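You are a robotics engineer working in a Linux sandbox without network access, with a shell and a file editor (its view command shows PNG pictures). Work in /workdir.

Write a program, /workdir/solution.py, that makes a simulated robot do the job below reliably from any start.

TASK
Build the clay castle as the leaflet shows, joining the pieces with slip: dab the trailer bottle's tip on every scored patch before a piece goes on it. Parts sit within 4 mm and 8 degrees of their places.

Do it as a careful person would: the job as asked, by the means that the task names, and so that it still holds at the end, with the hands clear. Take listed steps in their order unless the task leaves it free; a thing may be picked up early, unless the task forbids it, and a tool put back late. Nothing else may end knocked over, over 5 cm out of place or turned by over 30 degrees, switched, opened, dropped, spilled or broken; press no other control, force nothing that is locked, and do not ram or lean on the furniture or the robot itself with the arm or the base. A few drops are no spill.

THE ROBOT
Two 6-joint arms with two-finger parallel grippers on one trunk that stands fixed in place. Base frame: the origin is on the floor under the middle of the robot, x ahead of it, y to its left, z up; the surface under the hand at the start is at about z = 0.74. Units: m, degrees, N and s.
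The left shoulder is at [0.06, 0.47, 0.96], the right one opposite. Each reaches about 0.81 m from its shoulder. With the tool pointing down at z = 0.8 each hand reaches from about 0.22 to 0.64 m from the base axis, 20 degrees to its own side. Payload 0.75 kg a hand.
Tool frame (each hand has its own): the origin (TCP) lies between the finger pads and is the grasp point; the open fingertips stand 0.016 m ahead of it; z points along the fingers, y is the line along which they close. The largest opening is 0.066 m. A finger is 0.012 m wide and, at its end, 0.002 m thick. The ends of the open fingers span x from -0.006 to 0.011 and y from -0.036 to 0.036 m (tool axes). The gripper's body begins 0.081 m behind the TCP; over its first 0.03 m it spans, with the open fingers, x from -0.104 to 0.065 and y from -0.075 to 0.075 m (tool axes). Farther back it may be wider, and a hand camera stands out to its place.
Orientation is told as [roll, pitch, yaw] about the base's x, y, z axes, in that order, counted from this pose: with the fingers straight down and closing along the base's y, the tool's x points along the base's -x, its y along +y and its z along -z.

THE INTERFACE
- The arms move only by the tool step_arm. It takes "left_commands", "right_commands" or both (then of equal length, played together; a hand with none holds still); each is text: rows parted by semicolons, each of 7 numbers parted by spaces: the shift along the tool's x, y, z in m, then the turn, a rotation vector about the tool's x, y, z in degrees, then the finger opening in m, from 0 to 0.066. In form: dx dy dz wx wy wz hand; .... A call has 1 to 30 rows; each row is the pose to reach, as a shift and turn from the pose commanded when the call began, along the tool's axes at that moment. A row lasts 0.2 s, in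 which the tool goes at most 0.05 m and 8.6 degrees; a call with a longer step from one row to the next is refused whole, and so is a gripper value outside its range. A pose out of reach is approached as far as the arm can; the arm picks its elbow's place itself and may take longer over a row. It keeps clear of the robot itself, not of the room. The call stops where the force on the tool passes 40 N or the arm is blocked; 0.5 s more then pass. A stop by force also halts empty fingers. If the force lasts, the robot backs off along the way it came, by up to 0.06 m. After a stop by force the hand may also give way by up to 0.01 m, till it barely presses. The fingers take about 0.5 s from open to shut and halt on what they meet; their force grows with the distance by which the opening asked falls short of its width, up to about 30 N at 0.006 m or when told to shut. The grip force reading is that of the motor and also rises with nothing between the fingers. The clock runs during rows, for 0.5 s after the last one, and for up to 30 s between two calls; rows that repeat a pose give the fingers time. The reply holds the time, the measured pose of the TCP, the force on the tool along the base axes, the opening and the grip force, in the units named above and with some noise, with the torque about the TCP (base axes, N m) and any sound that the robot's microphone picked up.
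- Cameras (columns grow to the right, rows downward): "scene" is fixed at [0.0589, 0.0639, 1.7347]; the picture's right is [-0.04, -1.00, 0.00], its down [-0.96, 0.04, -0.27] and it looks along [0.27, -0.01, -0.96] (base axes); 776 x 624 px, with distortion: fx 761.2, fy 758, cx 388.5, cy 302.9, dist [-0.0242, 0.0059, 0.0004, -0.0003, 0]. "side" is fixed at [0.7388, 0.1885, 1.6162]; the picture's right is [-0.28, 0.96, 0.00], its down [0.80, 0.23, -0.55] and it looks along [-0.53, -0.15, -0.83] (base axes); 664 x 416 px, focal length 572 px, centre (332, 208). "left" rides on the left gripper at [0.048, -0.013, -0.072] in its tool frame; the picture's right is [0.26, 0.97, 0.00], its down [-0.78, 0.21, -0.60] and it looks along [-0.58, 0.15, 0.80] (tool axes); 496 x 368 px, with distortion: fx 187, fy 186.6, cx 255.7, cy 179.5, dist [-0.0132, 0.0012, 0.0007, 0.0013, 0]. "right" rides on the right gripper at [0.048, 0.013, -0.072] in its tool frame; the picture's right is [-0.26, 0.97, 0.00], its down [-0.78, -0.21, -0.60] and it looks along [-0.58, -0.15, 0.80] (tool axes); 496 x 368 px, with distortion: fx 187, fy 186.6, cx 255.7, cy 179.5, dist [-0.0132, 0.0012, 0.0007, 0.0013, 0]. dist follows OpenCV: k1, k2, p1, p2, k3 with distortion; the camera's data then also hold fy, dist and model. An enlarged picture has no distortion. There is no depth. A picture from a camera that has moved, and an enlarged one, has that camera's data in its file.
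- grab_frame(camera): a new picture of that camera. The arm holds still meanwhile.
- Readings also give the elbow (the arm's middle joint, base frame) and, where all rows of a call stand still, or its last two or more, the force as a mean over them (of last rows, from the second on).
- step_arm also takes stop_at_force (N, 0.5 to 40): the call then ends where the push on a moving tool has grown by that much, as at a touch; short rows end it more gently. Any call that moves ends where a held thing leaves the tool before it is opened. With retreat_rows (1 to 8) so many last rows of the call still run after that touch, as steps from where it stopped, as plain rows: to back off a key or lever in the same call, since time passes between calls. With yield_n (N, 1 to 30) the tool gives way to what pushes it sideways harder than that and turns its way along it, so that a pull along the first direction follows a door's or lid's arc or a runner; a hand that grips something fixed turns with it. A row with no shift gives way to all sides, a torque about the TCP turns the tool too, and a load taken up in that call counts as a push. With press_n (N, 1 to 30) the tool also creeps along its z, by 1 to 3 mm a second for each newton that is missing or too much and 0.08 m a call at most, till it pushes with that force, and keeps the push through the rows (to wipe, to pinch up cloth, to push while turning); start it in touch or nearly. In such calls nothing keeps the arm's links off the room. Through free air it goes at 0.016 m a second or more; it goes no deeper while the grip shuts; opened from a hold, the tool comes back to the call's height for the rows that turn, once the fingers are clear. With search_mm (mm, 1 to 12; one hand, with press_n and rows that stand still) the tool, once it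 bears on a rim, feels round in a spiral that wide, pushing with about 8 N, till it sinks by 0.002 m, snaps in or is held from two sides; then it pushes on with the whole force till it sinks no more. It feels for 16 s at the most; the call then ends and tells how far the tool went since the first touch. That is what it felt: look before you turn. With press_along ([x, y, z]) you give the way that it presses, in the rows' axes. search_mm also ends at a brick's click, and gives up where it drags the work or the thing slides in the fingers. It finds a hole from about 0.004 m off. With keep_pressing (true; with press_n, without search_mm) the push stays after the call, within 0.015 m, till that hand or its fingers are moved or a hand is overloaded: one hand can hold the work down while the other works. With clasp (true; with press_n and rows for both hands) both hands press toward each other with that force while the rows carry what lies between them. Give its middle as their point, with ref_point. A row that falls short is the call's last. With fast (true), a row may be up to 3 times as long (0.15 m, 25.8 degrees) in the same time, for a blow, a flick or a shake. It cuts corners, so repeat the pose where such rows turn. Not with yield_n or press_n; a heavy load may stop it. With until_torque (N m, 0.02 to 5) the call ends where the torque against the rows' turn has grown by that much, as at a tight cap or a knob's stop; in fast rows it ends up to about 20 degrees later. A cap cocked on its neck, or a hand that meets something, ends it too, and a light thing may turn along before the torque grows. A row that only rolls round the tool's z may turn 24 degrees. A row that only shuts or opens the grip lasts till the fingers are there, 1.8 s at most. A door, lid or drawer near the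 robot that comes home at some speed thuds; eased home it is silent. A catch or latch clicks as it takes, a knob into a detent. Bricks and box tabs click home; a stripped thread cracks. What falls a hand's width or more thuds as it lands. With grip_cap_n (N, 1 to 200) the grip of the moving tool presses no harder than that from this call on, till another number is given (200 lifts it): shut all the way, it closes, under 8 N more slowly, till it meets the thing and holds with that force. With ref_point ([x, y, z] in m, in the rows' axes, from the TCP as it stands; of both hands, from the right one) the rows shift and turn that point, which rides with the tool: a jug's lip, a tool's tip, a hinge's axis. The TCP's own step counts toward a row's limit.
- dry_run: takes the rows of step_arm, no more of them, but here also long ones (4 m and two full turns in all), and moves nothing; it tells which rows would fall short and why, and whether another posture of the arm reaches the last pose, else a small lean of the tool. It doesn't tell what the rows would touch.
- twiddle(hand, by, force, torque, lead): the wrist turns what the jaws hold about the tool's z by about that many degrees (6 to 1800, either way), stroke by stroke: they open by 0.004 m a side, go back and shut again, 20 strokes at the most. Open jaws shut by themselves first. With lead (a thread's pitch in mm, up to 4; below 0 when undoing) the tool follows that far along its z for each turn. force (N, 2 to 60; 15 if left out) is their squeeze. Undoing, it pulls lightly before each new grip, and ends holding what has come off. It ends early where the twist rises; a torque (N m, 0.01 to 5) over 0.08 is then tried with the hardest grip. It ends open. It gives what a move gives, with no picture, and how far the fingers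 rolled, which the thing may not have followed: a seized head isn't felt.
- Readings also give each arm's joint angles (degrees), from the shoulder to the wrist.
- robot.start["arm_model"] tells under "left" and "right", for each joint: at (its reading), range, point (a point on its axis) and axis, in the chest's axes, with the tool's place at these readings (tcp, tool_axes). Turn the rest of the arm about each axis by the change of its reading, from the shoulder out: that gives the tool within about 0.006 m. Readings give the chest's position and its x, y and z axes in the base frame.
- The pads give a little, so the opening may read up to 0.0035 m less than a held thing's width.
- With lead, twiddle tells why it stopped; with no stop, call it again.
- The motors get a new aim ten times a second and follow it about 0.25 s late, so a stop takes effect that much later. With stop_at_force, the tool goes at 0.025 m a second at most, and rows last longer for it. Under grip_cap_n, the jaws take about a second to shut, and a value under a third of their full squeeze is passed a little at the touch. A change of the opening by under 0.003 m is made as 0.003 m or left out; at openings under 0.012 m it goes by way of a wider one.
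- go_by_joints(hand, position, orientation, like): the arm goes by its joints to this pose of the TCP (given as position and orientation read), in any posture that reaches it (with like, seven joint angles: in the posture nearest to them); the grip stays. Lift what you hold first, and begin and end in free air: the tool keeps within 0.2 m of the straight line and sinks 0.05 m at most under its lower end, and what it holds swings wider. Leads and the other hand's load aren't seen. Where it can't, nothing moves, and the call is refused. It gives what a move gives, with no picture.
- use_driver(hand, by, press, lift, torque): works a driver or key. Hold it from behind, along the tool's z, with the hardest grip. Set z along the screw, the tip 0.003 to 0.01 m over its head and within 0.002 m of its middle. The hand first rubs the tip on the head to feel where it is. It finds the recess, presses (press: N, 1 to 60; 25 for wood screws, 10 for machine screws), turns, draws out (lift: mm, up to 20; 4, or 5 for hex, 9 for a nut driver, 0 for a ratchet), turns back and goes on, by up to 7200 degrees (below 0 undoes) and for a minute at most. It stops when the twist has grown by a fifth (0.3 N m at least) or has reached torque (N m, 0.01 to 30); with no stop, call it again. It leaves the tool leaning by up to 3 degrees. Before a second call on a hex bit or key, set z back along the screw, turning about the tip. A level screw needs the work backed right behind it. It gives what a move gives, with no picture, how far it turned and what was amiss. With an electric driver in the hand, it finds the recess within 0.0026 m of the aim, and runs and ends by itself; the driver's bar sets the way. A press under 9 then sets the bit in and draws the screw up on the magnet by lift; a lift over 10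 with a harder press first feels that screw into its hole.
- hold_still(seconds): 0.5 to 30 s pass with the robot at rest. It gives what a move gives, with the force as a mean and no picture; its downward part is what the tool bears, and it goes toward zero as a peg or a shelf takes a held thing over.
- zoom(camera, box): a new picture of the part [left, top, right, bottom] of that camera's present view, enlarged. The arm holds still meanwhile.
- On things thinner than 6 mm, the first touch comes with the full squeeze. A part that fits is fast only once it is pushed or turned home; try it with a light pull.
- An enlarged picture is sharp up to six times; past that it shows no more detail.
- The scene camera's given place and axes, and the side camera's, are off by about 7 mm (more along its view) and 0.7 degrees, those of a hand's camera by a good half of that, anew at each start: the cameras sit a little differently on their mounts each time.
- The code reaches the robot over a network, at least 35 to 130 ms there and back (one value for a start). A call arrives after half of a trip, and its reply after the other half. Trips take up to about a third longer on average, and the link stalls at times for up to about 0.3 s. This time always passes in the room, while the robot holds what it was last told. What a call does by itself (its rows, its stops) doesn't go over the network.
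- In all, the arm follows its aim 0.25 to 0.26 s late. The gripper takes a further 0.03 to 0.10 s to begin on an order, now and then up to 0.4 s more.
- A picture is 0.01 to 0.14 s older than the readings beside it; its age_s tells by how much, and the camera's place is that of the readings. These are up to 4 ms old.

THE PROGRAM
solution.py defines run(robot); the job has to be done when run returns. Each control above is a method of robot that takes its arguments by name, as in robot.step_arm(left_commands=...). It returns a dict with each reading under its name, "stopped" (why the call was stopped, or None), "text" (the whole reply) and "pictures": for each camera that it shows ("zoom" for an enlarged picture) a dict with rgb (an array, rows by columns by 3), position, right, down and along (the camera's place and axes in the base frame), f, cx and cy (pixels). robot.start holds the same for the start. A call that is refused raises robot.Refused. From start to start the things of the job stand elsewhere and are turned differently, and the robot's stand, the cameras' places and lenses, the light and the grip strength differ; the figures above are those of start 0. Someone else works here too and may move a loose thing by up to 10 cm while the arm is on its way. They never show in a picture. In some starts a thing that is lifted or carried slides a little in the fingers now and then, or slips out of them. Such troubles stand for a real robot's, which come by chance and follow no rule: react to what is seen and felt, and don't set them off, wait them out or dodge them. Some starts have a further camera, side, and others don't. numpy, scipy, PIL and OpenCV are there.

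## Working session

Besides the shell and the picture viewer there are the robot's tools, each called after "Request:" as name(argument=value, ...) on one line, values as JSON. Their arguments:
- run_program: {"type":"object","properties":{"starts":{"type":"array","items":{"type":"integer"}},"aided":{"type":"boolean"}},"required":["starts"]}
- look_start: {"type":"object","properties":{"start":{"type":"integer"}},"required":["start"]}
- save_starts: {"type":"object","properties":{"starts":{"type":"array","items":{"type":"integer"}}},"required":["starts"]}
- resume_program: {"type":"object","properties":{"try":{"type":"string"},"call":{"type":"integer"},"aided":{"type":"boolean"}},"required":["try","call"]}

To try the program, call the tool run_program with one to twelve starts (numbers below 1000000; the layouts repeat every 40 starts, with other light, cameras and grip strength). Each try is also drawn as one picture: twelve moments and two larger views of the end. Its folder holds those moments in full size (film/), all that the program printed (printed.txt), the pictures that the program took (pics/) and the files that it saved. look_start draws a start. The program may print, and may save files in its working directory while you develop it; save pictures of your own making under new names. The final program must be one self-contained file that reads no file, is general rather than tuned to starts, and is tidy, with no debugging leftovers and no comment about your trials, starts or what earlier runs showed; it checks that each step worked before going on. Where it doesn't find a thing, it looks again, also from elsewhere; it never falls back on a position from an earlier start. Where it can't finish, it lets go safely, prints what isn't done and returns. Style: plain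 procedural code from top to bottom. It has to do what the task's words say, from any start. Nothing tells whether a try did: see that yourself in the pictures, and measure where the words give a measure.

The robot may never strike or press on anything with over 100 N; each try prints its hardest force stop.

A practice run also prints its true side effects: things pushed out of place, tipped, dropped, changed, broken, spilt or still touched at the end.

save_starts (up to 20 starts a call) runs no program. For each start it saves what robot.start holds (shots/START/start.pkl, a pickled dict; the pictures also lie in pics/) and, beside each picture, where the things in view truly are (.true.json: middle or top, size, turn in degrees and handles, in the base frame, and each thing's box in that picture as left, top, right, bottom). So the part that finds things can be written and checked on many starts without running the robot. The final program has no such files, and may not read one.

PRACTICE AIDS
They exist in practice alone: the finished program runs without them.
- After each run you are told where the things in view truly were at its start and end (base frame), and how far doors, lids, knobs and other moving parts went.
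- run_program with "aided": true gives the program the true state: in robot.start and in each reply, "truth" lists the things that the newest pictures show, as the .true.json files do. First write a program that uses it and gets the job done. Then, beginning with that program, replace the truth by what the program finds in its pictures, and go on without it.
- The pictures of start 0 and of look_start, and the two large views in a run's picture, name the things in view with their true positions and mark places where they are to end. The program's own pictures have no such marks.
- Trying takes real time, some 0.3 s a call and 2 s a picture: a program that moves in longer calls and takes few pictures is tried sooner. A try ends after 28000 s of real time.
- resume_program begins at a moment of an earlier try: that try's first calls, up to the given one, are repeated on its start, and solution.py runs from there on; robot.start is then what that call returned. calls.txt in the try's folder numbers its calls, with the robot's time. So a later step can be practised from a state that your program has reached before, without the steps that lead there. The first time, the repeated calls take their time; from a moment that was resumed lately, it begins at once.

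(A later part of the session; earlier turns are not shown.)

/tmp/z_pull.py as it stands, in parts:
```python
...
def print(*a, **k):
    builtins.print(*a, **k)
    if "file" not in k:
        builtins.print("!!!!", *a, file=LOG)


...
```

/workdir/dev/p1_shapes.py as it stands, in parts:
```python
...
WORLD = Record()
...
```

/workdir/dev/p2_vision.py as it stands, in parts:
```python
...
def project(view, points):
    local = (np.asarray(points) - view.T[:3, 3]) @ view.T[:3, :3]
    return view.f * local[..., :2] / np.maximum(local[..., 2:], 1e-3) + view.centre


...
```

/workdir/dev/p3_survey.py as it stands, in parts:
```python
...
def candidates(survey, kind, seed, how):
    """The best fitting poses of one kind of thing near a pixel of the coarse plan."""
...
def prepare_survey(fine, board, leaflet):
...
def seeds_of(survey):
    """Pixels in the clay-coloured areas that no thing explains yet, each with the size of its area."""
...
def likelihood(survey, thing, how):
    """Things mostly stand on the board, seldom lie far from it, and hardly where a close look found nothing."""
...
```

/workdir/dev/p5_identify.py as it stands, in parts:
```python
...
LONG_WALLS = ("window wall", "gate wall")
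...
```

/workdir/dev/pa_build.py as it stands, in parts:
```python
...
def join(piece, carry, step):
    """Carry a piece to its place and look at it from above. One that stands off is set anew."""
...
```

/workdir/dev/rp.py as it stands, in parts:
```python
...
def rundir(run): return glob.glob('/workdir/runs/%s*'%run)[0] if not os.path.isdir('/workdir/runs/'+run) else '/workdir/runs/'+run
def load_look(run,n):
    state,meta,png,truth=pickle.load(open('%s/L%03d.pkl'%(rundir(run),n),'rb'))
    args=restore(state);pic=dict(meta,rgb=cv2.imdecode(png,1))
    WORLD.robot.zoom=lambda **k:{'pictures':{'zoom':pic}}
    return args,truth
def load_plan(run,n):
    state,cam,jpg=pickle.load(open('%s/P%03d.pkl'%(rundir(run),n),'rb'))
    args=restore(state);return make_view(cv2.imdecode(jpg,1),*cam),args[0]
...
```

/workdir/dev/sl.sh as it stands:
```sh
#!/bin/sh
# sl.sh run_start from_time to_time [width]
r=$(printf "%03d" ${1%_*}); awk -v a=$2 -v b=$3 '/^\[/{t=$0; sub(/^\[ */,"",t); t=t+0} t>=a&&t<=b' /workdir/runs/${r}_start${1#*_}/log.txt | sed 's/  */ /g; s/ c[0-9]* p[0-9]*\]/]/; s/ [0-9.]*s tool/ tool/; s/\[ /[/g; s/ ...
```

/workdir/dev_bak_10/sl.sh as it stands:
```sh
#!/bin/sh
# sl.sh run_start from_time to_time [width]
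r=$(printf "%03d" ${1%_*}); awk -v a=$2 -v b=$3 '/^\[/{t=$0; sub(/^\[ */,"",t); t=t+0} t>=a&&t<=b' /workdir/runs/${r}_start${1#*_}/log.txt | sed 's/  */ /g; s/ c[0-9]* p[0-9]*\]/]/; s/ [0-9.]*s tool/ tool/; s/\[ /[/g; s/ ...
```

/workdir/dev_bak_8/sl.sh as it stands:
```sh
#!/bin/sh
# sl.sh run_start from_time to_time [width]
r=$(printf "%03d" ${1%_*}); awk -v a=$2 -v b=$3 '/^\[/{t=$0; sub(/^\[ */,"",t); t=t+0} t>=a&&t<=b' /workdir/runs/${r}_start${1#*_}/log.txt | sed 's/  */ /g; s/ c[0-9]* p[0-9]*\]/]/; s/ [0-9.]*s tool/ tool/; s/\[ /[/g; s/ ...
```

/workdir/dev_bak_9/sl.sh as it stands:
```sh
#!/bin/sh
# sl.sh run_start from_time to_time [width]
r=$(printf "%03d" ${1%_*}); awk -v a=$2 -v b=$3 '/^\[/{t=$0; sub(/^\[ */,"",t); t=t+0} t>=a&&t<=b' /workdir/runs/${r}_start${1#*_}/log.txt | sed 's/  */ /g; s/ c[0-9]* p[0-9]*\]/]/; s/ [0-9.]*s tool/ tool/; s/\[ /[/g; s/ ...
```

Request:
run_program(starts=[5040,5072,5019,5035,5021,5014], aided=true)

```text
start 5040: the program ran to its end; ended at 1239 s after 650 calls; force stops 0; side effects: none; picture: runs/057_start5040/film.png
truly, at the start (base frame, m): castle floor middle [0.365, 0.041, 0.753], turned 0.0 degrees; gate wall middle [0.323, 0.17, 0.776], turned -90.0 degrees; window wall middle [0.395, 0.155, 0.776], turned -90.0 degrees; short wall middle [0.362, 0.317, 0.767], turned 2.0 degrees; round tower middle [0.368, 0.259, 0.783], turned -143.0 degrees; cone roof middle [0.278, -0.085, 0.769], turned -125.0 degrees; short wall middle [0.423, 0.227, 0.776], turned 91.0 degrees; round tower middle [0.29, 0.304, 0.783], turned 139.0 degrees; cone roof middle [0.256, -0.302, 0.769], turned 139.0 degrees; battlement roof middle [0.356, -0.194, 0.758], turned 7.0 degrees; square turret middle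 [0.221, 0.057, 0.762], turned -169.0 degrees; pyramid spire middle [0.209, -0.015, 0.765], turned -13.0 degrees; clay pieces board middle [0.315, -0.02, 0.744], turned -90.0 degrees; castle leaflet middle [0.572, -0.04, 0.873], turned -90.0 degrees; slip trailer bottle middle [0.345, -0.305, 0.829], turned -90.0 degrees; wooden spoon middle [0.512, 0.4, 0.747], turned -89.0 degrees
truly, at the end (base frame, m): castle floor middle [0.346, 0.062, 0.753], turned 0.0 degrees; gate wall middle [0.348, 0.046, 0.786], turned -179.0 degrees; window wall middle [0.345, 0.091, 0.786], turned -180.0 degrees; short wall middle [0.383, 0.069, 0.786], turned -90.0 degrees; round tower middle [0.276, 0.07, 0.794], turned 135.0 degrees; cone roof middle [0.276, 0.07, 0.849], turned 116.0 degrees; short wall middle [0.309, 0.067, 0.786], turned 90.0 degrees; round tower middle [0.416, 0.069, 0.794], turned -85.0 degrees; cone roof middle [0.417, 0.07, 0.85], turned 94.0 degrees; battlement roof middle [0.346, 0.068, 0.824], turned -180.0 degrees; square turret middle [0.348, 0.069, 0.839], turned 180.0 degrees; pyramid spire middle [0.346, 0.069, 0.87], turned 0.0 degrees; black engobe brush middle [0.468, 0.7, 0.746], turned -88.0 degrees; slip trailer bottle middle [0.34, -0.307, 0.829], turned -92.0 degrees; slip brush middle [0.468, 0.47, 0.746], turned -93.0 degrees; trailer stand middle [0.341, -0.306, 0.786], turned -90.0 degrees
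276 s: the tower seems to have moved
332 s: the left hand lost its hold
PULL gate wall tool 7 floor 7 piece 7
PULL roof tool 5 floor 6 piece 5
PULL turret tool 4 floor 5 piece 5
PULL spire tool 2 floor 3 piece 2
PULL tower tool 7 floor 4 piece 7
PULL tower tool 5 floor 4 piece 6
PULL cone tool 8 floor 6 piece 8
1231 s: the left arm stopped: stopped in row 1 (left hand): the held thing left the tool; the commanded pose is now the measured one

start 5072: the program ran to its end; ended at 1327 s after 706 calls; force stops 0; side effects: none; picture: runs/057_start5072/film.png
truly, at the start (base frame, m): castle floor middle [0.514, -0.026, 0.753], turned -176.0 degrees; gate wall middle [0.473, 0.12, 0.776], turned -90.0 degrees; window wall middle [0.545, 0.105, 0.776], turned -90.0 degrees; short wall middle [0.369, 0.126, 0.776], turned -161.0 degrees; round tower middle [0.521, 0.258, 0.783], turned 164.0 degrees; cone roof middle [0.377, -0.178, 0.769], turned -74.0 degrees; short wall middle [0.634, 0.193, 0.757], turned 97.0 degrees; round tower middle [0.416, 0.222, 0.783], turned -92.0 degrees; cone roof middle [0.497, -0.155, 0.769], turned 162.0 degrees; battlement roof middle [0.525, -0.248, 0.758], turned -90.0 degrees; square turret middle [0.377, 0.018, 0.762], turned -23.0 degrees; pyramid spire middle [0.421, -0.328, 0.765], turned -115.0 degrees; slip trailer bottle middle [0.495, -0.355, 0.829], turned -90.0 degrees; trailer stand middle [0.495, -0.355, 0.786], turned -90.0 degrees; clay pieces board middle [0.465, -0.07, 0.744], turned -90.0 degrees; castle leaflet middle [0.722, -0.09, 0.873], turned -90.0 degrees
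truly, at the end (base frame, m): castle floor middle [0.49, -0.033, 0.753], turned -177.0 degrees; gate wall middle [0.488, -0.017, 0.786], turned 2.0 degrees; window wall middle [0.491, -0.062, 0.786], turned -177.0 degrees; short wall middle [0.453, -0.042, 0.786], turned 94.0 degrees; round tower middle [0.558, -0.037, 0.794], turned -173.0 degrees; cone roof middle [0.422, -0.043, 0.849], turned 18.0 degrees; short wall middle [0.528, -0.037, 0.786], turned -87.0 degrees; round tower middle [0.423, -0.043, 0.793], turned 164.0 degrees; cone roof middle [0.558, -0.037, 0.85], turned 45.0 degrees; battlement roof middle [0.49, -0.04, 0.824], turned 2.0 degrees; square turret middle [0.49, -0.041, 0.839], turned -88.0 degrees; pyramid spire middle [0.49, -0.041, 0.87], turned -88.0 degrees; slip trailer bottle middle [0.494, -0.356, 0.829], turned -89.0 degrees; trailer stand middle [0.494, -0.355, 0.786], turned -91.0 degrees
PULL window wall tool 4 floor 3 piece 3
PULL short wall tool 7 floor 7 piece 7
PULL short wall tool 2 floor 2 piece 2
PULL gate wall tool 5 floor 6 piece 6
PULL roof tool 4 floor 3 piece 3
PULL turret tool 4 floor 3 piece 3
PULL spire tool 1 floor 1 piece 1
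PULL tower tool -0 floor 0 piece 0
PULL tower tool 1 floor 2 piece 2
PULL cone tool 5 floor 3 piece 4
PULL cone tool 8 floor 4 piece 8

start 5019: the program ran to its end; ended at 580 s after 346 calls; force stops 0; side effects: none; picture: runs/057_start5019/film.png
truly, at the start (base frame, m): castle floor middle [0.517, -0.136, 0.753], turned -93.0 degrees; gate wall middle [0.473, 0.07, 0.776], turned -90.0 degrees; window wall middle [0.545, 0.055, 0.776], turned -90.0 degrees; short wall middle [0.609, -0.001, 0.769], turned -178.0 degrees; round tower middle [0.412, 0.101, 0.783], turned -37.0 degrees; cone roof middle [0.409, -0.342, 0.769], turned 107.0 degrees; short wall middle [0.35, 0.013, 0.776], turned -98.0 degrees; round tower middle [0.615, 0.19, 0.768], turned -26.0 degrees; cone roof middle [0.36, -0.409, 0.769], turned -105.0 degrees; battlement roof middle [0.509, -0.305, 0.758], turned -90.0 degrees; square turret middle [0.364, 0.237, 0.754], turned 164.0 degrees; pyramid spire middle [0.381, -0.094, 0.765], turned -155.0 degrees; slip trailer bottle middle [0.495, -0.405, 0.829], turned -90.0 degrees; trailer stand middle [0.495, -0.405, 0.786], turned -90.0 degrees; clay pieces board middle [0.465, -0.12, 0.744], turned -90.0 degrees; wire scoring tool middle [0.625, 0.159, 0.746], turned -86.0 degrees
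truly, at the end (base frame, m): castle floor middle [0.517, -0.136, 0.753], turned -93.0 degrees; gate wall middle [0.473, 0.07, 0.776], turned -90.0 degrees; window wall middle [0.426, -0.049, 0.776], turned -75.0 degrees; short wall middle [0.395, -0.249, 0.764], turned -67.0 degrees; round tower middle [0.412, 0.101, 0.783], turned -37.0 degrees; cone roof middle [0.409, -0.342, 0.769], turned 107.0 degrees; short wall middle [0.35, 0.013, 0.776], turned -98.0 degrees; round tower middle [0.615, 0.19, 0.768], turned -26.0 degrees; cone roof middle [0.36, -0.409, 0.769], turned -105.0 degrees; battlement roof middle [0.509, -0.305, 0.758], turned -90.0 degrees; square turret middle [0.364, 0.237, 0.754], turned 164.0 degrees; pyramid spire middle [0.381, -0.094, 0.765], turned -155.0 degrees; slip brush middle [0.618, 0.37, 0.746], turned -93.0 degrees; wire scoring tool middle [0.625, 0.159, 0.746], turned -86.0 degrees; wooden spoon middle [0.661, 0.3, 0.747], turned -88.0 degrees; slip trailer bottle middle [0.495, -0.405, 0.829], turned -90.0 degrees
truly, parts that move: right table drawer slides from 0 (shut) to 320 (open) mm: 0 at the start, 0 to 0 on the way, 0 at the end
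102 s: the turret is not where it seemed to lie
200 s: the short wall is not where it seemed to lie
251 s: the short wall is not where it seemed to lie
303 s: the short wall is not where it seemed to lie
355 s: the short wall is not where it seemed to lie
408 s: the short wall is not where it seemed to lie
551 s: a gate wall is not found
555 s: a gate wall is not found
555 s: a gate wall is not found
555 s: a gate wall is not found
555 s: a gate wall is not found
580 s: a gate wall is not found

start 5035: the program ran to its end; ended at 1337 s after 704 calls; force stops 0; side effects: none; picture: runs/057_start5035/film.png
truly, at the start (base frame, m): castle floor middle [0.389, -0.159, 0.753], turned -92.0 degrees; gate wall middle [0.323, 0.02, 0.776], turned -90.0 degrees; window wall middle [0.395, 0.005, 0.776], turned -90.0 degrees; short wall middle [0.495, 0.075, 0.751], turned -94.0 degrees; round tower middle [0.233, -0.04, 0.783], turned 134.0 degrees; cone roof middle [0.275, -0.292, 0.769], turned 68.0 degrees; short wall middle [0.212, 0.203, 0.744], turned 42.0 degrees; round tower middle [0.412, 0.117, 0.783], turned 30.0 degrees; cone roof middle [0.287, -0.364, 0.769], turned -146.0 degrees; battlement roof middle [0.375, -0.348, 0.758], turned -90.0 degrees; square turret middle [0.361, -0.009, 0.762], turned -1.0 degrees; pyramid spire middle [0.217, -0.368, 0.765], turned 75.0 degrees; wire scoring tool middle [0.472, 0.111, 0.746], turned -85.0 degrees; clay pieces board middle [0.315, -0.17, 0.744], turned -90.0 degrees; slip trailer bottle middle [0.345, -0.455, 0.829], turned -90.0 degrees; castle leaflet middle [0.572, -0.19, 0.873], turned -90.0 degrees
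truly, at the end (base frame, m): castle floor middle [0.356, -0.188, 0.753], turned -90.0 degrees; gate wall middle [0.341, -0.187, 0.786], turned -90.0 degrees; window wall middle [0.385, -0.188, 0.786], turned -89.0 degrees; short wall middle [0.362, -0.15, 0.786], turned 180.0 degrees; round tower middle [0.363, -0.119, 0.794], turned -105.0 degrees; cone roof middle [0.367, -0.118, 0.85], turned 53.0 degrees; short wall middle [0.362, -0.225, 0.786], turned 0.0 degrees; round tower middle [0.363, -0.257, 0.793], turned 57.0 degrees; cone roof middle [0.366, -0.257, 0.849], turned -130.0 degrees; battlement roof middle [0.367, -0.187, 0.823], turned -90.0 degrees; square turret middle [0.369, -0.187, 0.838], turned 0.0 degrees; pyramid spire middle [0.367, -0.186, 0.869], turned 90.0 degrees; slip trailer bottle middle [0.343, -0.457, 0.829], turned -91.0 degrees; trailer stand middle [0.344, -0.454, 0.786], turned -90.0 degrees; black engobe brush middle [0.468, 0.55, 0.746], turned -88.0 degrees; slip brush middle [0.468, 0.32, 0.746], turned -93.0 degrees
186 s: the short wall cannot be set down there as it is held
PULL window wall tool 7 floor 7 piece 7
PULL short wall tool 8 floor 8 piece 7
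PULL short wall tool 9 floor 8 piece 9
PULL gate wall tool 8 floor 9 piece 8
PULL roof tool 8 floor 8 piece 8
PULL turret tool 7 floor 8 piece 7
PULL spire tool 5 floor 5 piece 5
PULL tower tool 6 floor 4 piece 5
PULL tower tool 8 floor 5 piece 9
PULL cone tool 6 floor 4 piece 6
PULL cone tool 10 floor 7 piece 10

start 5021: the program ran to its end; ended at 1350 s after 675 calls; force stops 0; side effects: none; picture: runs/057_start5021/film.png
truly, at the start (base frame, m): castle floor middle [0.468, -0.02, 0.753], turned -90.0 degrees; gate wall middle [0.423, 0.17, 0.776], turned -90.0 degrees; window wall middle [0.495, 0.155, 0.776], turned -90.0 degrees; short wall middle [0.302, 0.281, 0.776], turned 27.0 degrees; round tower middle [0.315, 0.163, 0.783], turned 26.0 degrees; cone roof middle [0.375, -0.311, 0.769], turned 91.0 degrees; short wall middle [0.353, 0.299, 0.776], turned 14.0 degrees; round tower middle [0.357, 0.254, 0.783], turned -94.0 degrees; cone roof middle [0.312, -0.261, 0.769], turned 97.0 degrees; battlement roof middle [0.513, -0.188, 0.758], turned -65.0 degrees; square turret middle [0.401, -0.157, 0.762], turned -63.0 degrees; pyramid spire middle [0.359, 0.013, 0.765], turned 170.0 degrees; slip trailer bottle middle [0.445, -0.305, 0.829], turned -90.0 degrees; clay pieces board middle [0.415, -0.02, 0.744], turned -90.0 degrees; trailer stand middle [0.445, -0.305, 0.786], turned -90.0 degrees; wire scoring tool middle [0.573, 0.259, 0.746], turned -86.0 degrees
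truly, at the end (base frame, m): castle floor middle [0.444, -0.031, 0.753], turned -90.0 degrees; gate wall middle [0.43, -0.03, 0.786], turned 90.0 degrees; window wall middle [0.474, -0.03, 0.786], turned -90.0 degrees; short wall middle [0.453, -0.066, 0.786], turned 0.0 degrees; round tower middle [0.452, 0.038, 0.794], turned -153.0 degrees; cone roof middle [0.45, -0.099, 0.849], turned -136.0 degrees; short wall middle [0.451, 0.005, 0.786], turned 179.0 degrees; round tower middle [0.45, -0.099, 0.793], turned 71.0 degrees; cone roof middle [0.452, 0.038, 0.849], turned -97.0 degrees; battlement roof middle [0.452, -0.032, 0.823], turned 90.0 degrees; square turret middle [0.452, -0.033, 0.838], turned -90.0 degrees; pyramid spire middle [0.451, -0.032, 0.869], turned 179.0 degrees; slip trailer bottle middle [0.441, -0.308, 0.829], turned -89.0 degrees; black engobe brush middle [0.568, 0.7, 0.746], turned -88.0 degrees; trailer stand middle [0.442, -0.308, 0.786], turned -92.0 degrees; slip brush middle [0.568, 0.47, 0.746], turned -93.0 degrees
PULL window wall tool 1 floor 1 piece 1
PULL short wall tool 2 floor 2 piece 2
PULL short wall tool 4 floor 4 piece 4
PULL gate wall tool 3 floor 3 piece 3
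PULL roof tool 1 floor 1 piece 1
PULL turret tool 2 floor 2 piece 2
PULL spire tool 5 floor 6 piece 5
PULL tower tool 3 floor 2 piece 3
PULL tower tool 4 floor 3 piece 4
PULL cone tool 2 floor 1 piece 2
PULL cone tool 2 floor 2 piece 1

start 5014: the program ran to its end; ended at 1300 s after 679 calls; force stops 0; side effects: none; picture: runs/057_start5014/film.png
truly, at the start (base frame, m): castle floor middle [0.468, -0.02, 0.753], turned -90.0 degrees; gate wall middle [0.423, 0.17, 0.776], turned -90.0 degrees; window wall middle [0.495, 0.155, 0.776], turned -90.0 degrees; short wall middle [0.393, -0.122, 0.776], turned 3.0 degrees; round tower middle [0.489, 0.302, 0.783], turned 28.0 degrees; cone roof middle [0.31, -0.315, 0.769], turned 122.0 degrees; short wall middle [0.342, 0.271, 0.776], turned 18.0 degrees; round tower middle [0.328, -0.061, 0.783], turned -89.0 degrees; cone roof middle [0.325, -0.216, 0.769], turned -10.0 degrees; battlement roof middle [0.496, -0.192, 0.758], turned -149.0 degrees; square turret middle [0.331, 0.008, 0.762], turned -73.0 degrees; pyramid spire middle [0.308, 0.15, 0.765], turned 177.0 degrees; slip trailer bottle middle [0.445, -0.305, 0.829], turned -90.0 degrees; trailer stand middle [0.445, -0.305, 0.786], turned -90.0 degrees; clay pieces board middle [0.415, -0.02, 0.744], turned -90.0 degrees; wire scoring tool middle [0.573, 0.259, 0.746], turned -86.0 degrees
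truly, at the end (base frame, m): castle floor middle [0.448, -0.023, 0.753], turned -90.0 degrees; gate wall middle [0.433, -0.023, 0.786], turned -90.0 degrees; window wall middle [0.478, -0.022, 0.786], turned -90.0 degrees; short wall middle [0.455, 0.013, 0.786], turned -1.0 degrees; round tower middle [0.455, -0.092, 0.793], turned 53.0 degrees; cone roof middle [0.454, -0.091, 0.849], turned 76.0 degrees; short wall middle [0.453, -0.061, 0.786], turned -1.0 degrees; round tower middle [0.454, 0.045, 0.794], turned -75.0 degrees; cone roof middle [0.455, 0.047, 0.849], turned 139.0 degrees; battlement roof middle [0.455, -0.023, 0.823], turned -91.0 degrees; square turret middle [0.454, -0.023, 0.838], turned 90.0 degrees; pyramid spire middle [0.455, -0.025, 0.869], turned -91.0 degrees; slip trailer bottle middle [0.441, -0.31, 0.829], turned -88.0 degrees; black engobe brush middle [0.568, 0.7, 0.746], turned -88.0 degrees; trailer stand middle [0.44, -0.308, 0.786], turned -93.0 degrees; slip brush middle [0.568, 0.47, 0.746], turned -93.0 degrees
truly, parts that move: right table drawer slides from 0 (shut) to 320 (open) mm: 0 at the start, 0 to 0 on the way, 0 at the end
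PULL window wall tool 3 floor 4 piece 3
PULL short wall tool 1 floor 2 piece 1
PULL short wall tool 4 floor 4 piece 4
PULL gate wall tool 2 floor 2 piece 2
PULL roof tool 4 floor 4 piece 4
PULL turret tool 15 floor 15 piece 15
PULL spire tool 0 floor 1 piece 0
PULL tower tool 3 floor 3 piece 3
PULL tower tool 4 floor 3 piece 4
PULL cone tool 3 floor 2 piece 4
PULL cone tool 3 floor 3 piece 3
```

```bash
cd /workdir/dev; sh sl.sh 57_5019 0 260 200 | grep -v "settle\|fingers" | head -60; sh sl.sh 57_5035 0 2000 190 | grep "SEAT\|take_in\|seats true\|set_anew\|lift_off" | sed -n 9,26p
```

```text
[0] recover 
[9] P1 33.5s lost [] tipped [('bottle', 0), ('turret', 32), ('short wall', 57), ('short wall', 0), ('tower', 71)] unknown ['window wall', 'window wall', 'turret', 'short wall', 'tower']
[46] L2 l q1.01 h tool[-8.9 -16.4 9.6][-0.5 0.2 -0.1]
[48] L3 l q0.98 h tool[0.5 5.4 -2.2][0.2 -0.5 0.3]
[51] L4 l q0.97 h tool[-0.1 -4.4 1.8][0 -0.1 -0.]
[59] L5 r q1.08 h tool[-4.7 -21.1 -0.1][1.1 2.1 -0.8]
[61] L6 r q0.95 h tool[-0.4 -0.8 0.1][0.1 -0.2 0.1]
[64] L7 r q1.00 h tool[0.4 0.4 -0.2][0.1 0.1 -0.]
[64] ROUND ['window wall', 'short wall', 'short wall', 'gate wall']
[69] L8 r q0.48 h tool[0.2 0 0.][0. 0 -0.] turret(115,0.51,0.42)[0. 0. 0.][0. 0. 0.]
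[72] L9 r q1.07 h tool[0.1 -0.5 -0.4][0.1 -0.1 0.]
[76] L10 r q0.56 h tool[-1.3 1.5 1.][0.6 0.4 0.3] turret(118,0.59,0.34)[-2.6 -0.5 -12.3][-14.1 22.4 8.5]
[86] L11 r q0.47 h tool[0. 0 0.2][0. 0. 0.1] turret(98,0.49,0.34)[0. 0. 0.][0. 0. 0.]
[92] L12 r q1.05 h tool[0. -0.3 -0.2][0. -0.1 0.]
[95] L13 r q0.56 h tool[0.5 0.1 -0.4][-0.1 -0.1 -0.] turret(150,0.59,0.45)[-23.2 -10. 3.9][-11.7 -3.6 -0.5]
[99] L14 r q0.53 h tool[-0.5 0. -0.1][-0.1 0 -0.] turret(134,0.59,0.45)[11.4 6. 4.8][-1.3 -21.8 4.4]
[102] L15 r q0.55 h tool[0.8 0.8 -1.][0.1 0.1 -0.] turret(116,0.58,0.45)[-11.2 -7.5 -3.][1.6 13.7 -4.8]
!!!! 102 s: the turret is not where it seemed to lie
[102] recover 
[110] P16 1.1s lost [] tipped [('bottle', 0), ('turret', 23), ('short wall', 57), ('short wall', 0), ('tower', 71)] unknown ['turret', 'short wall', 'tower']
[110] ROUND ['window wall', 'short wall', 'short wall', 'gate wall']
[118] L17 r q0.52 h tool[-0.4 -0.2 0.4][0 0. 0.1] turret(117,0.55,0.44)[9.9 2.5 1.5][3. -8.7 -4.4]
[124] L18 r q0.60 h tool[-0.1 -0.1 0.8][0.1 0.1 0.1] turret(87,0.63,0.44)[25.6 -2.1 14.9][-2. -93.2 -18.1]
[133] L19 r q0.48 h tool[0.1 0.1 0.][0 0. 0.1] turret(74,0.51,0.42)[0. 0. 0.][0. 0. 0.]
[139] L20 r q1.05 h tool[-0.3 -0.4 0.2][0. -0.1 0.]
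[143] L21 r q0.57 h tool[0.4 -0.2 0.3][0.1 0. 0.1] turret(90,0.60,0.48)[-11.9 -1.7 13.8][5.4 -88.8 -6.7]
[152] L22 r q0.58 h tool[-0.1 -0.2 -0.][0 -0.2 0.] turret(45,0.63,0.45)[14.9 11.6 -7.8][13.3 95. 136.3]
[162] L23 l q0.41 h tool[0.9 -0.2 -0.2][0. 0. 0.] short wall(109,0.44,0.36)[0. 0. 0.][0. 0. 0.]
[165] L24 l q0.97 h tool[0 0.1 0.4][0.1 0. 0.]
[171] L25 l q0.46 h tool[-0.1 0 -0.2][0. 0.1 -0.] short wall(116,0.49,0.33)[0. 0. 0.][0. 0. 0.]
[175] L26 l q0.96 h tool[-0.4 -1. 0.7][0.2 0.1 -0.1]
[178] L27 l q0.58 h tool[-0.6 -2.3 0.1][-0.1 0.2 -0.1] short wall(121,0.61,0.45)[-15.1 -41.2 29.6][167.4 -59.3 20.]
[183] L28 l q0.41 h tool[-0.5 -0.1 -0.1][0.1 0.1 0.1] short wall(111,0.44,0.28)[0. 0. 0.][0. 0. 0.]
[187] L29 l q0.99 h tool[-1.4 -0.2 -0.][0.1 0.2 0.]
[190] L30 l q0.38 h tool[0.2 -0.3 -0.1][-0.1 0. -0.] short wall(128,0.41,0.35)[0. 0. 0.][0. 0. 0.]
[194] L31 l q0.95 h tool[-0.3 0.2 0.3][0.1 0. 0.1]
[200] L32 l q0.43 h tool[-0.1 -0.1 -0.2][0.1 -0.1 -0.] short wall(140,0.46,0.33)[0. 0. 0.][0. 0. 0.]
!!!! 200 s: the short wall is not where it seemed to lie
[200] recover 
[207] P33 3.1s lost [] tipped [('bottle', 0), ('turret', 106), ('short wall', 15), ('short wall', 0), ('tower', 71)] unknown ['short wall', 'tower']
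[216] L34 l q0.96 h tool[0.8 0.7 -0.1][0.1 -0.1 0.1]
[216] ROUND ['window wall', 'short wall', 'short wall', 'gate wall']
[227] L35 r q0.86 h tool[-0.4 1.1 -1.][0.1 0.1 0.] short wall(156,0.89,0.80)[-20.3 -8.8 11.1][-14.2 53.7 0.5]
[234] L36 r q0.90 h tool[-0.6 -1. 0.9][0.2 0 0.] short wall(131,0.93,0.66)[-6. -0.1 7.6][-0.6 -3.3 -1.1]
[235] L37 r q0.89 h tool[0.2 0.1 0.7][-0.2 -0.1 -0.1] short wall(124,0.94,0.62)[7.8 -0.7 -7.8][1.3 0.3 0.9]
[238] L38 r q0.86 h tool[0.4 -0.2 -0.5][0.1 0.1 0.1] short wall(93,0.89,0.65)[-2. 3.4 2.7][9.9 4. 8.1]
[244] L39 r q0.83 h tool[-0.4 -0.3 -0.2][0 -0.2 -0.1] short wall(148,0.85,0.75)[0.5 -3. -2.4][-10.9 -0.6 -7.3]
[251] L40 r q0.89 h tool[0.4 -0.6 0.1][0.1 -0.2 -0.2] short wall(166,0.92,0.62)[-10.7 -0.5 10.1][4.3 -1.7 2.3]
!!!! 251 s: the short wall is not where it seemed to lie
[251] recover 
[258] P41 2.7s lost [] tipped [('bottle', 0), ('turret', 106), ('short wall', 57), ('short wall', 0), ('tower', 71)] unknown ['short wall', 'tower']
[258] ROUND ['window wall', 'short wall', 'short wall', 'gate wall']
[509] seats true-mine win -0.0 0.4 sho -0.7 0.4 sho -0.7 -0.1
[538] SEAT gate wall off [-1.2 0.1] true-mine [0.6 0.2 0.6]
[538] take_in gate wall age [168, 153]
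[540] seats true-mine win -0.1 0.5 sho -0.7 0.5 sho -0.6 -0.2 gat -0.4 0.4
[700] SEAT roof off [1. -0.1] true-mine [-0.2 0.1 0.7]
[700] take_in roof age [64, 47]
[702] seats true-mine win -1.0 -0.5 sho -0.7 -0.5 sho -0.6 -1.2 gat -1.3 -0.5 roo -0.2 -0.3
[820] SEAT turret off [0.1 1.] true-mine [1.9 -0.8 0.7]
[820] take_in turret age [49]
[825] seats true-mine win 0.1 0.6 sho 0.3 0.6 sho 0.4 -0.2 gat -0.4 0.4 roo 0.8 0.8 tur 0.6 1.0
[987] SEAT spire off [0.6 0.3] true-mine [0.6 0.6 0.3]
[987] take_in spire age [93]
[993] seats true-mine win -0.8 0.6 sho -0.7 0.5 sho -0.5 -0.2 gat -0.5 0.3 roo -0.1 -0.3 tur -0.8 -0.2 spi -0.8 0.2
[1028] SEAT tower off [0.1 0.5] true-mine [-0.3 1. 1.4]
[1028] take_in tower age [116]
[1032] seats true-mine win -0.8 0.6 sho -0.7 0.5 sho -0.5 -0.2 gat -0.1 0.3 roo -0.2 -0.4 tur -0.3 -0.2 spi -0.7 0.1 tow -1.0 -0.3
[1070] SEAT tower off [0.5 -1.] true-mine [1.2 0.9 0.]
[1070] take_in tower age [141]
```

```bash
cd /workdir/dev; sh sl.sh 57_5035 1070 2000 200 | grep "seats true\|PULL" | cut -c1-190; cd ../runs/057_start5019; python3 -c "
import cv2,numpy as np
a=cv2.imread('P001.jpg')[150:800,150:1000];b=cv2.imread('P033.jpg')[150:800,150:1000]
top=cv2.resize(np.hstack([a,b]),(1280,489))
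ims=[cv2.resize(cv2.imread(f'L{n:03d}.jpg'),(320,237)) for n in (8,10,13,22,23,25,27,35)]
cv2.imwrite('/tmp/a.png',np.vstack([top,np.hstack(ims[:4]),np.hstack(ims[4:])]))"
```

```text
[1074] seats true-mine win -0.8 0.6 sho -0.7 0.5 sho -0.7 -0.3 gat -0.2 0.3 roo -0.2 -0.1 tur -0.6 0.3 spi -0.9 0.4 tow -0.8 -0.3 tow -1.1 0.7
!!!! PULL spire tool 5 floor 5 piece 5
!!!! PULL tower tool 6 floor 4 piece 5
!!!! PULL tower tool 8 floor 5 piece 9
[1241] seats true-mine win -0.1 0.7 sho -0.4 -0.2 sho -0.8 -0.6 gat -0.9 -0.6 roo -1.3 2.2 tur -1.5 1.8 spi -1.9 2.2 tow -0.5 0.8 tow -0.1 -0.6 con -0.3 2.6
[1278] seats true-mine win 0.3 0.7 sho -0.2 -0.3 sho -1.2 -0.7 gat -0.6 -0.7 roo -0.8 1.1 tur -1.2 0.8 spi -1.3 1.7 tow -0.6 0.4 tow -0.6 -0.6 con -0.6 1.6 con -1.2 0.6
!!!! PULL cone tool 6 floor 4 piece 6
!!!! PULL cone tool 10 floor 7 piece 10
```

View /tmp/a.png

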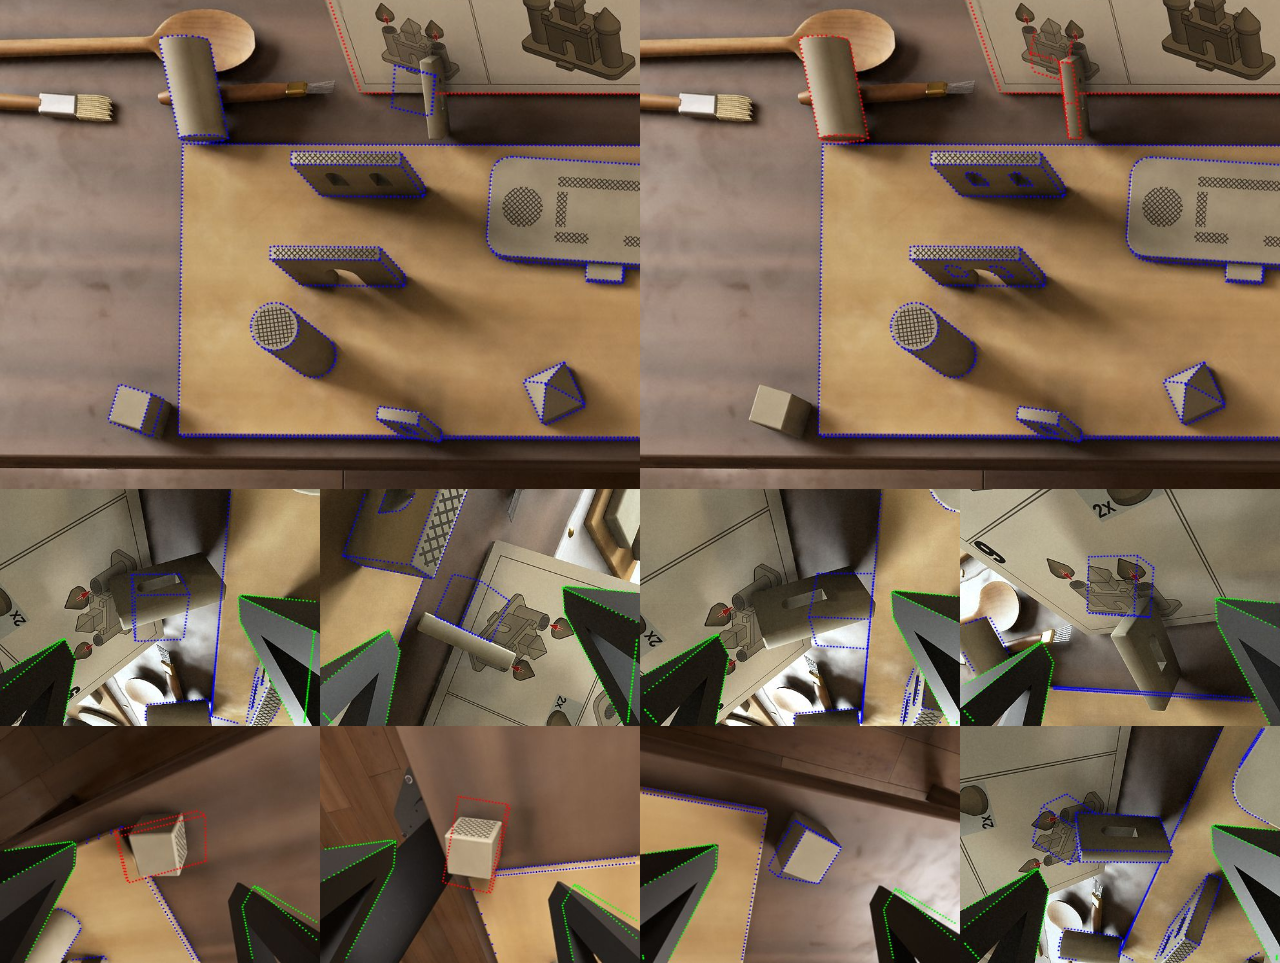

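```bash
cd /workdir/dev; cat > /tmp/t.py <<'E'
exec(open('/workdir/dev/rp.py').read())
run='057_start5019';last=None
for f in sorted(glob.glob(rundir(run)+'/L*.pkl')):
    n=int(f[-7:-4]);load_look(run,n)
    s=' | '.join('%s %s '%(t.kind[:4],'K'*bool(t.known))+' '.join('%s%.1f'%(v.kind[0],v.odds) for v in t.variants) for t in WORLD.pieces if t.kind in LONG_WALLS)
    if s!=last: print(n,s)
    last=s
import re
qs=[]
for d in sorted(glob.glob('/workdir/runs/0[45]*/')):
    if not os.path.exists(d+'log.txt') or int(d.split('/')[3][:3])<45: continue
    log={int(m[0]):(float(m[1]),m[2]) for m in re.findall(r'\] L(\d+) \w q([\d.]+) h\S* \S+ tool\[.*?\]\[.*?\] (\w[\w ]+\(\d+,[\d.]+,[\d.]+\))',open(d+'log.txt').read())}
    prev=None
    for n in sorted(log):
        try: a,_=load_look(d.split('/')[3],n)
        except Exception: break
        if a[1] and not a[1][0].sure: qs.append((d.split('/')[3],n,*log[n]))
print(len(qs),np.percentile([q[2] for q in qs],[2,5,10,25,50]).round(2))
for q in qs:
    if q[2]<0.7 and '5019' not in q[0] and '056_start5040' not in q[0]: print(*q,end='; ')
E
python3 /tmp/t.py
```

```text
2 wind  w2.5 g2.5 w0.0 g0.0 | wind  w2.5 g2.5 w0.0 g0.0
3 wind K w2.5 g0.4 g-1.2 w-2.0 | wind K w2.5 g-1.5 w-3.1 g-4.0
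84 wind K w2.5 g0.4 g-1.2 w-2.0 | wind K w5.5 g1.5 w-3.1 g-4.0
85 wind K w2.5 g0.4 g-1.2 w-2.0 | wind K w8.5 g4.5 w-3.1 g-4.0
86 wind K w2.5 g0.4 g-1.2 w-2.0 | wind K w11.5 g7.5 w-3.1 g-4.0
88 wind K w2.5 g0.4 g-1.2 w-2.0 | wind K w14.5 g10.5 w-3.1 g-4.0
448 [0.09 0.26 0.35 0.54 0.8 ]
049_start4020 64 0.64 short wall(102,0.67,0.37); 049_start4020 65 0.35 short wall(112,0.40,0.17); 049_start4020 67 0.48 short wall(112,0.51,0.33); 049_start4020 69 0.3 short wall(102,0.35,0.26); 049_start4020 71 0.55 short wall(106,0.58,0.34); 049_start4020 72 0.6 short wall(100,0.63,0.42); 049_start4020 91 0.17 bottle(170,0.25,0.18); 049_start4020 93 0.32 bottle(163,0.35,0.23); 049_start4020 95 0.21 bottle(179,0.24,0.05); 049_start4020 100 0.31 bottle(180,0.34,0.18); 049_start4020 102 0.31 bottle(163,0.34,0.25); 049_start4020 104 0.25 bottle(178,0.28,0.09); 049_start4020 119 0.58 short wall(100,0.60,0.40); 049_start4020 120 0.47 short wall(62,0.50,0.22); 049_start4020 122 0.38 short wall(54,0.43,0.13); 049_start4020 124 0.47 short wall(104,0.49,0.30); 049_start4020 126 0.42 short wall(69,0.45,0.22); 049_start4020 128 0.36 short wall(69,0.44,0.09); 049_start4020 133 0.34 short wall(98,0.39,0.34); 049_start4020 135 0.46 short wall(107,0.49,0.27); 049_start4020 137 0.4 short wall(75,0.94,0.15); 049_start4032 69 0.42 short wall(107,0.45,0.22); 049_start4032 71 0.09 short wall(137,0.22,0.15); 049_start4032 73 0.43 short wall(110,0.45,0.30); 049_start4032 92 0.46 short wall(135,0.55,0.25); 049_start4032 94 0.46 short wall(119,0.52,0.42); 049_start4032 96 0.62 short wall(59,0.65,0.49); 049_start4032 97 0.42 short wall(114,0.45,0.28); 049_start4032 99 0.57 short wall(143,0.59,0.30); 049_start4032 100 0.54 short wall(110,0.58,0.45); 049_start4032 104 0.49 short wall(128,0.53,0.26); 049_start4032 106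 0.47 short wall(124,0.56,0.47); 049_start4032 108 0.6 short wall(84,0.63,0.46); 049_start4032 109 0.32 short wall(111,0.35,0.20); 049_start4032 111 0.5 short wall(123,0.62,0.50); 049_start4032 112 0.6 short wall(82,0.63,0.55); 049_start4032 116 0.58 short wall(136,0.63,0.39); 049_start4032 117 0.34 short wall(145,0.48,0.37); 049_start4032 119 0.54 short wall(85,0.59,0.51); 049_start4032 120 0.4 short wall(123,0.64,0.56); 049_start4032 122 0.53 short wall(157,0.56,0.29); 049_start4032 123 0.6 short wall(84,0.63,0.50); 049_start4032 127 0.02 short wall(129,0.15,0.07); 049_start4032 129 0.0 short wall(129,0.13,0.05); 049_start4032 131 0.01 short wall(147,0.16,0.12); 049_start4032 176 0.51 bottle(197,0.81,0.54); 052_start4009 138 0.5 gate wall(181,0.55,0.30); 052_start4009 140 0.19 gate wall(213,0.22,0.12); 052_start4009 142 0.23 gate wall(181,0.28,0.13); 052_start4009 145 0.39 gate wall(165,0.63,0.49); 052_start4009 147 0.23 gate wall(137,0.61,0.32); 052_start4009 149 0.09 gate wall(206,0.39,0.33); 052_start4009 154 0.5 gate wall(166,0.53,0.36); 052_start4009 156 0.47 gate wall(180,0.50,0.39); 052_start4009 158 0.24 gate wall(126,0.38,0.19); 052_start4009 163 0.1 gate wall(157,0.38,0.26); 052_start4009 165 0.0 gate wall(97,0.55,0.25); 052_start4009 167 0.23 gate wall(159,0.35,0.27); 052_start4009 172 0.4 gate wall(173,0.43,0.34); 052_start4009 174 0.06 gate wall(167,0.48,0.38); 052_start4009 176 0.31 gate wall(179,0.58,0.43); 052_start4014 65 0.34 short wall(126,0.38,0.17); 052_start4014 67 0.46 short wall(155,0.53,0.23); 052_start4014 69 0.31 short wall(95,0.34,0.23); 052_start4014 72 0.65 short wall(119,0.67,0.44); 052_start4014 73 0.45 short wall(79,0.48,0.31); 052_start4014 75 0.41 short wall(137,0.44,0.31); 052_start4014 77 0.16 short wall(120,0.37,0.34); 052_start4014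 79 0.44 short wall(138,0.47,0.27); 052_start4014 81 0.35 short wall(83,0.56,0.30); 052_start4014 84 0.62 short wall(159,0.65,0.48); 052_start4014 85 0.45 short wall(143,0.48,0.23); 052_start4014 87 0.63 short wall(127,0.66,0.39); 052_start4014 88 0.56 short wall(92,0.59,0.35); 052_start4014 89 0.66 short wall(171,0.69,0.58); 052_start4014 90 0.43 short wall(165,0.46,0.18); 052_start4014 93 0.61 short wall(81,0.64,0.37); 052_start4014 94 0.37 short wall(86,0.65,0.10); 052_start4014 96 0.53 short wall(45,0.55,0.36); 052_start4014 101 0.51 short wall(153,0.59,0.24); 052_start4014 102 0.38 short wall(155,0.40,0.36); 052_start4014 104 0.44 short wall(130,0.47,0.35); 052_start4014 106 0.53 short wall(114,0.55,0.33); 052_start4014 107 0.55 short wall(89,0.63,0.28); 052_start4014 108 0.44 short wall(155,0.47,0.33); 052_start4014 113 0.01 short wall(154,0.31,0.27); 052_start4014 115 0.06 short wall(124,0.49,0.27); 052_start4014 117 0.29 short wall(102,0.72,0.61); 052_start4014 122 0.29 short wall(111,0.32,0.26); 052_start4014 124 0.39 short wall(112,0.42,0.37); 052_start4014 126 0.29 short wall(125,0.32,0.25); 052_start4014 131 0.03 short wall(131,0.45,0.39); 052_start4014 133 0.13 short wall(129,0.65,0.53); 052_start4014 135 0.14 short wall(88,0.48,0.23); 052_start4014 138 0.64 short wall(84,0.67,0.42); 052_start4014 139 0.21 short wall(94,0.49,0.34); 052_start4014 141 0.53 short wall(132,0.56,0.33); 052_start4014 142 0.66 short wall(100,0.69,0.50); 052_start4014 143 0.4 short wall(132,0.43,0.37); 052_start4014 145 0.43 short wall(145,0.48,0.25); 052_start4014 150 0.33 short wall(143,0.36,0.30); 052_start4014 152 0.31 short wall(148,0.36,0.29); 052_start4014 154 0.27 short wall(130,0.40,0.32); 054_start4047 13 0.69 tower(121,0.72,0.58); 054_start4049 10 0.32 short wall(9,1.00,0.05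); 054_start4049 12 0.44 short wall(38,0.87,0.19); 054_start4049 14 0.52 short wall(28,0.72,0.25); 054_start4049 15 0.37 short wall(45,0.53,0.10); 054_start4049 17 0.63 short wall(69,0.66,0.38); 
```

```bash
cd /workdir/dev; cat > /tmp/t.py <<'E'
exec(open('/workdir/dev/rp.py').read())
for run in ('057_start5019','056_start5059'):
  plan,_=load_plan(run,1)
  sv=prepare_survey(plan,WORLD.board,WORLD.leaflet)
  for P in ((0.364,0.237,0.754),(0.609,-0.001,0.769),(0.615,0.19,0.768)):
    seed=min(seeds_of(sv),key=lambda s:np.linalg.norm(s[0]-project(sv.coarse,np.array(P))))
    out=''
    for kind in ('turret','short wall','tower'):
        best=[]
        for how in ('upright','lying','leaning'):
            for t in candidates(sv,kind,seed[0],how): best.append((t.score+likelihood(sv,t,how),how,t.match,t.firm,t.score-t.match*t.seen/(t.seen+8)))
        out+=' | %s %.2f %s m%.2f f%.2f c%.2f'%(kind,*max(best))
    print(P,round(seed[1]*1e6),out)
E
python3 /tmp/t.py
```

```text
(0.364, 0.237, 0.754) 914  | turret 1.29 leaning m0.80 f0.70 c0.60 | short wall 1.32 leaning m0.85 f0.76 c0.59 | tower 0.82 leaning m0.45 f0.37 c0.45
(0.609, -0.001, 0.769) 288  | turret 0.94 leaning m0.54 f0.35 c0.49 | short wall 1.26 leaning m0.76 f0.39 c0.59 | tower 0.97 leaning m0.56 f0.47 c0.50
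(0.615, 0.19, 0.768) 2108  | turret 0.97 leaning m0.56 f0.30 c0.51 | short wall 1.13 leaning m0.71 f0.38 c0.52 | tower 1.38 leaning m0.93 f0.80 c0.55
(0.364, 0.237, 0.754) 845  | turret 1.30 upright m0.76 f0.44 c0.60 | short wall 1.25 leaning m0.80 f0.72 c0.55 | tower 0.92 leaning m0.50 f0.37 c0.51
(0.609, -0.001, 0.769) 585  | turret 1.05 leaning m0.60 f0.33 c0.55 | short wall 1.41 leaning m0.91 f0.60 c0.60 | tower 1.01 leaning m0.55 f0.33 c0.54
(0.615, 0.19, 0.768) 2563  | turret 1.01 leaning m0.56 f0.30 c0.55 | short wall 1.15 leaning m0.66 f0.56 c0.57 | tower 1.45 leaning m0.93 f0.78 c0.62
```

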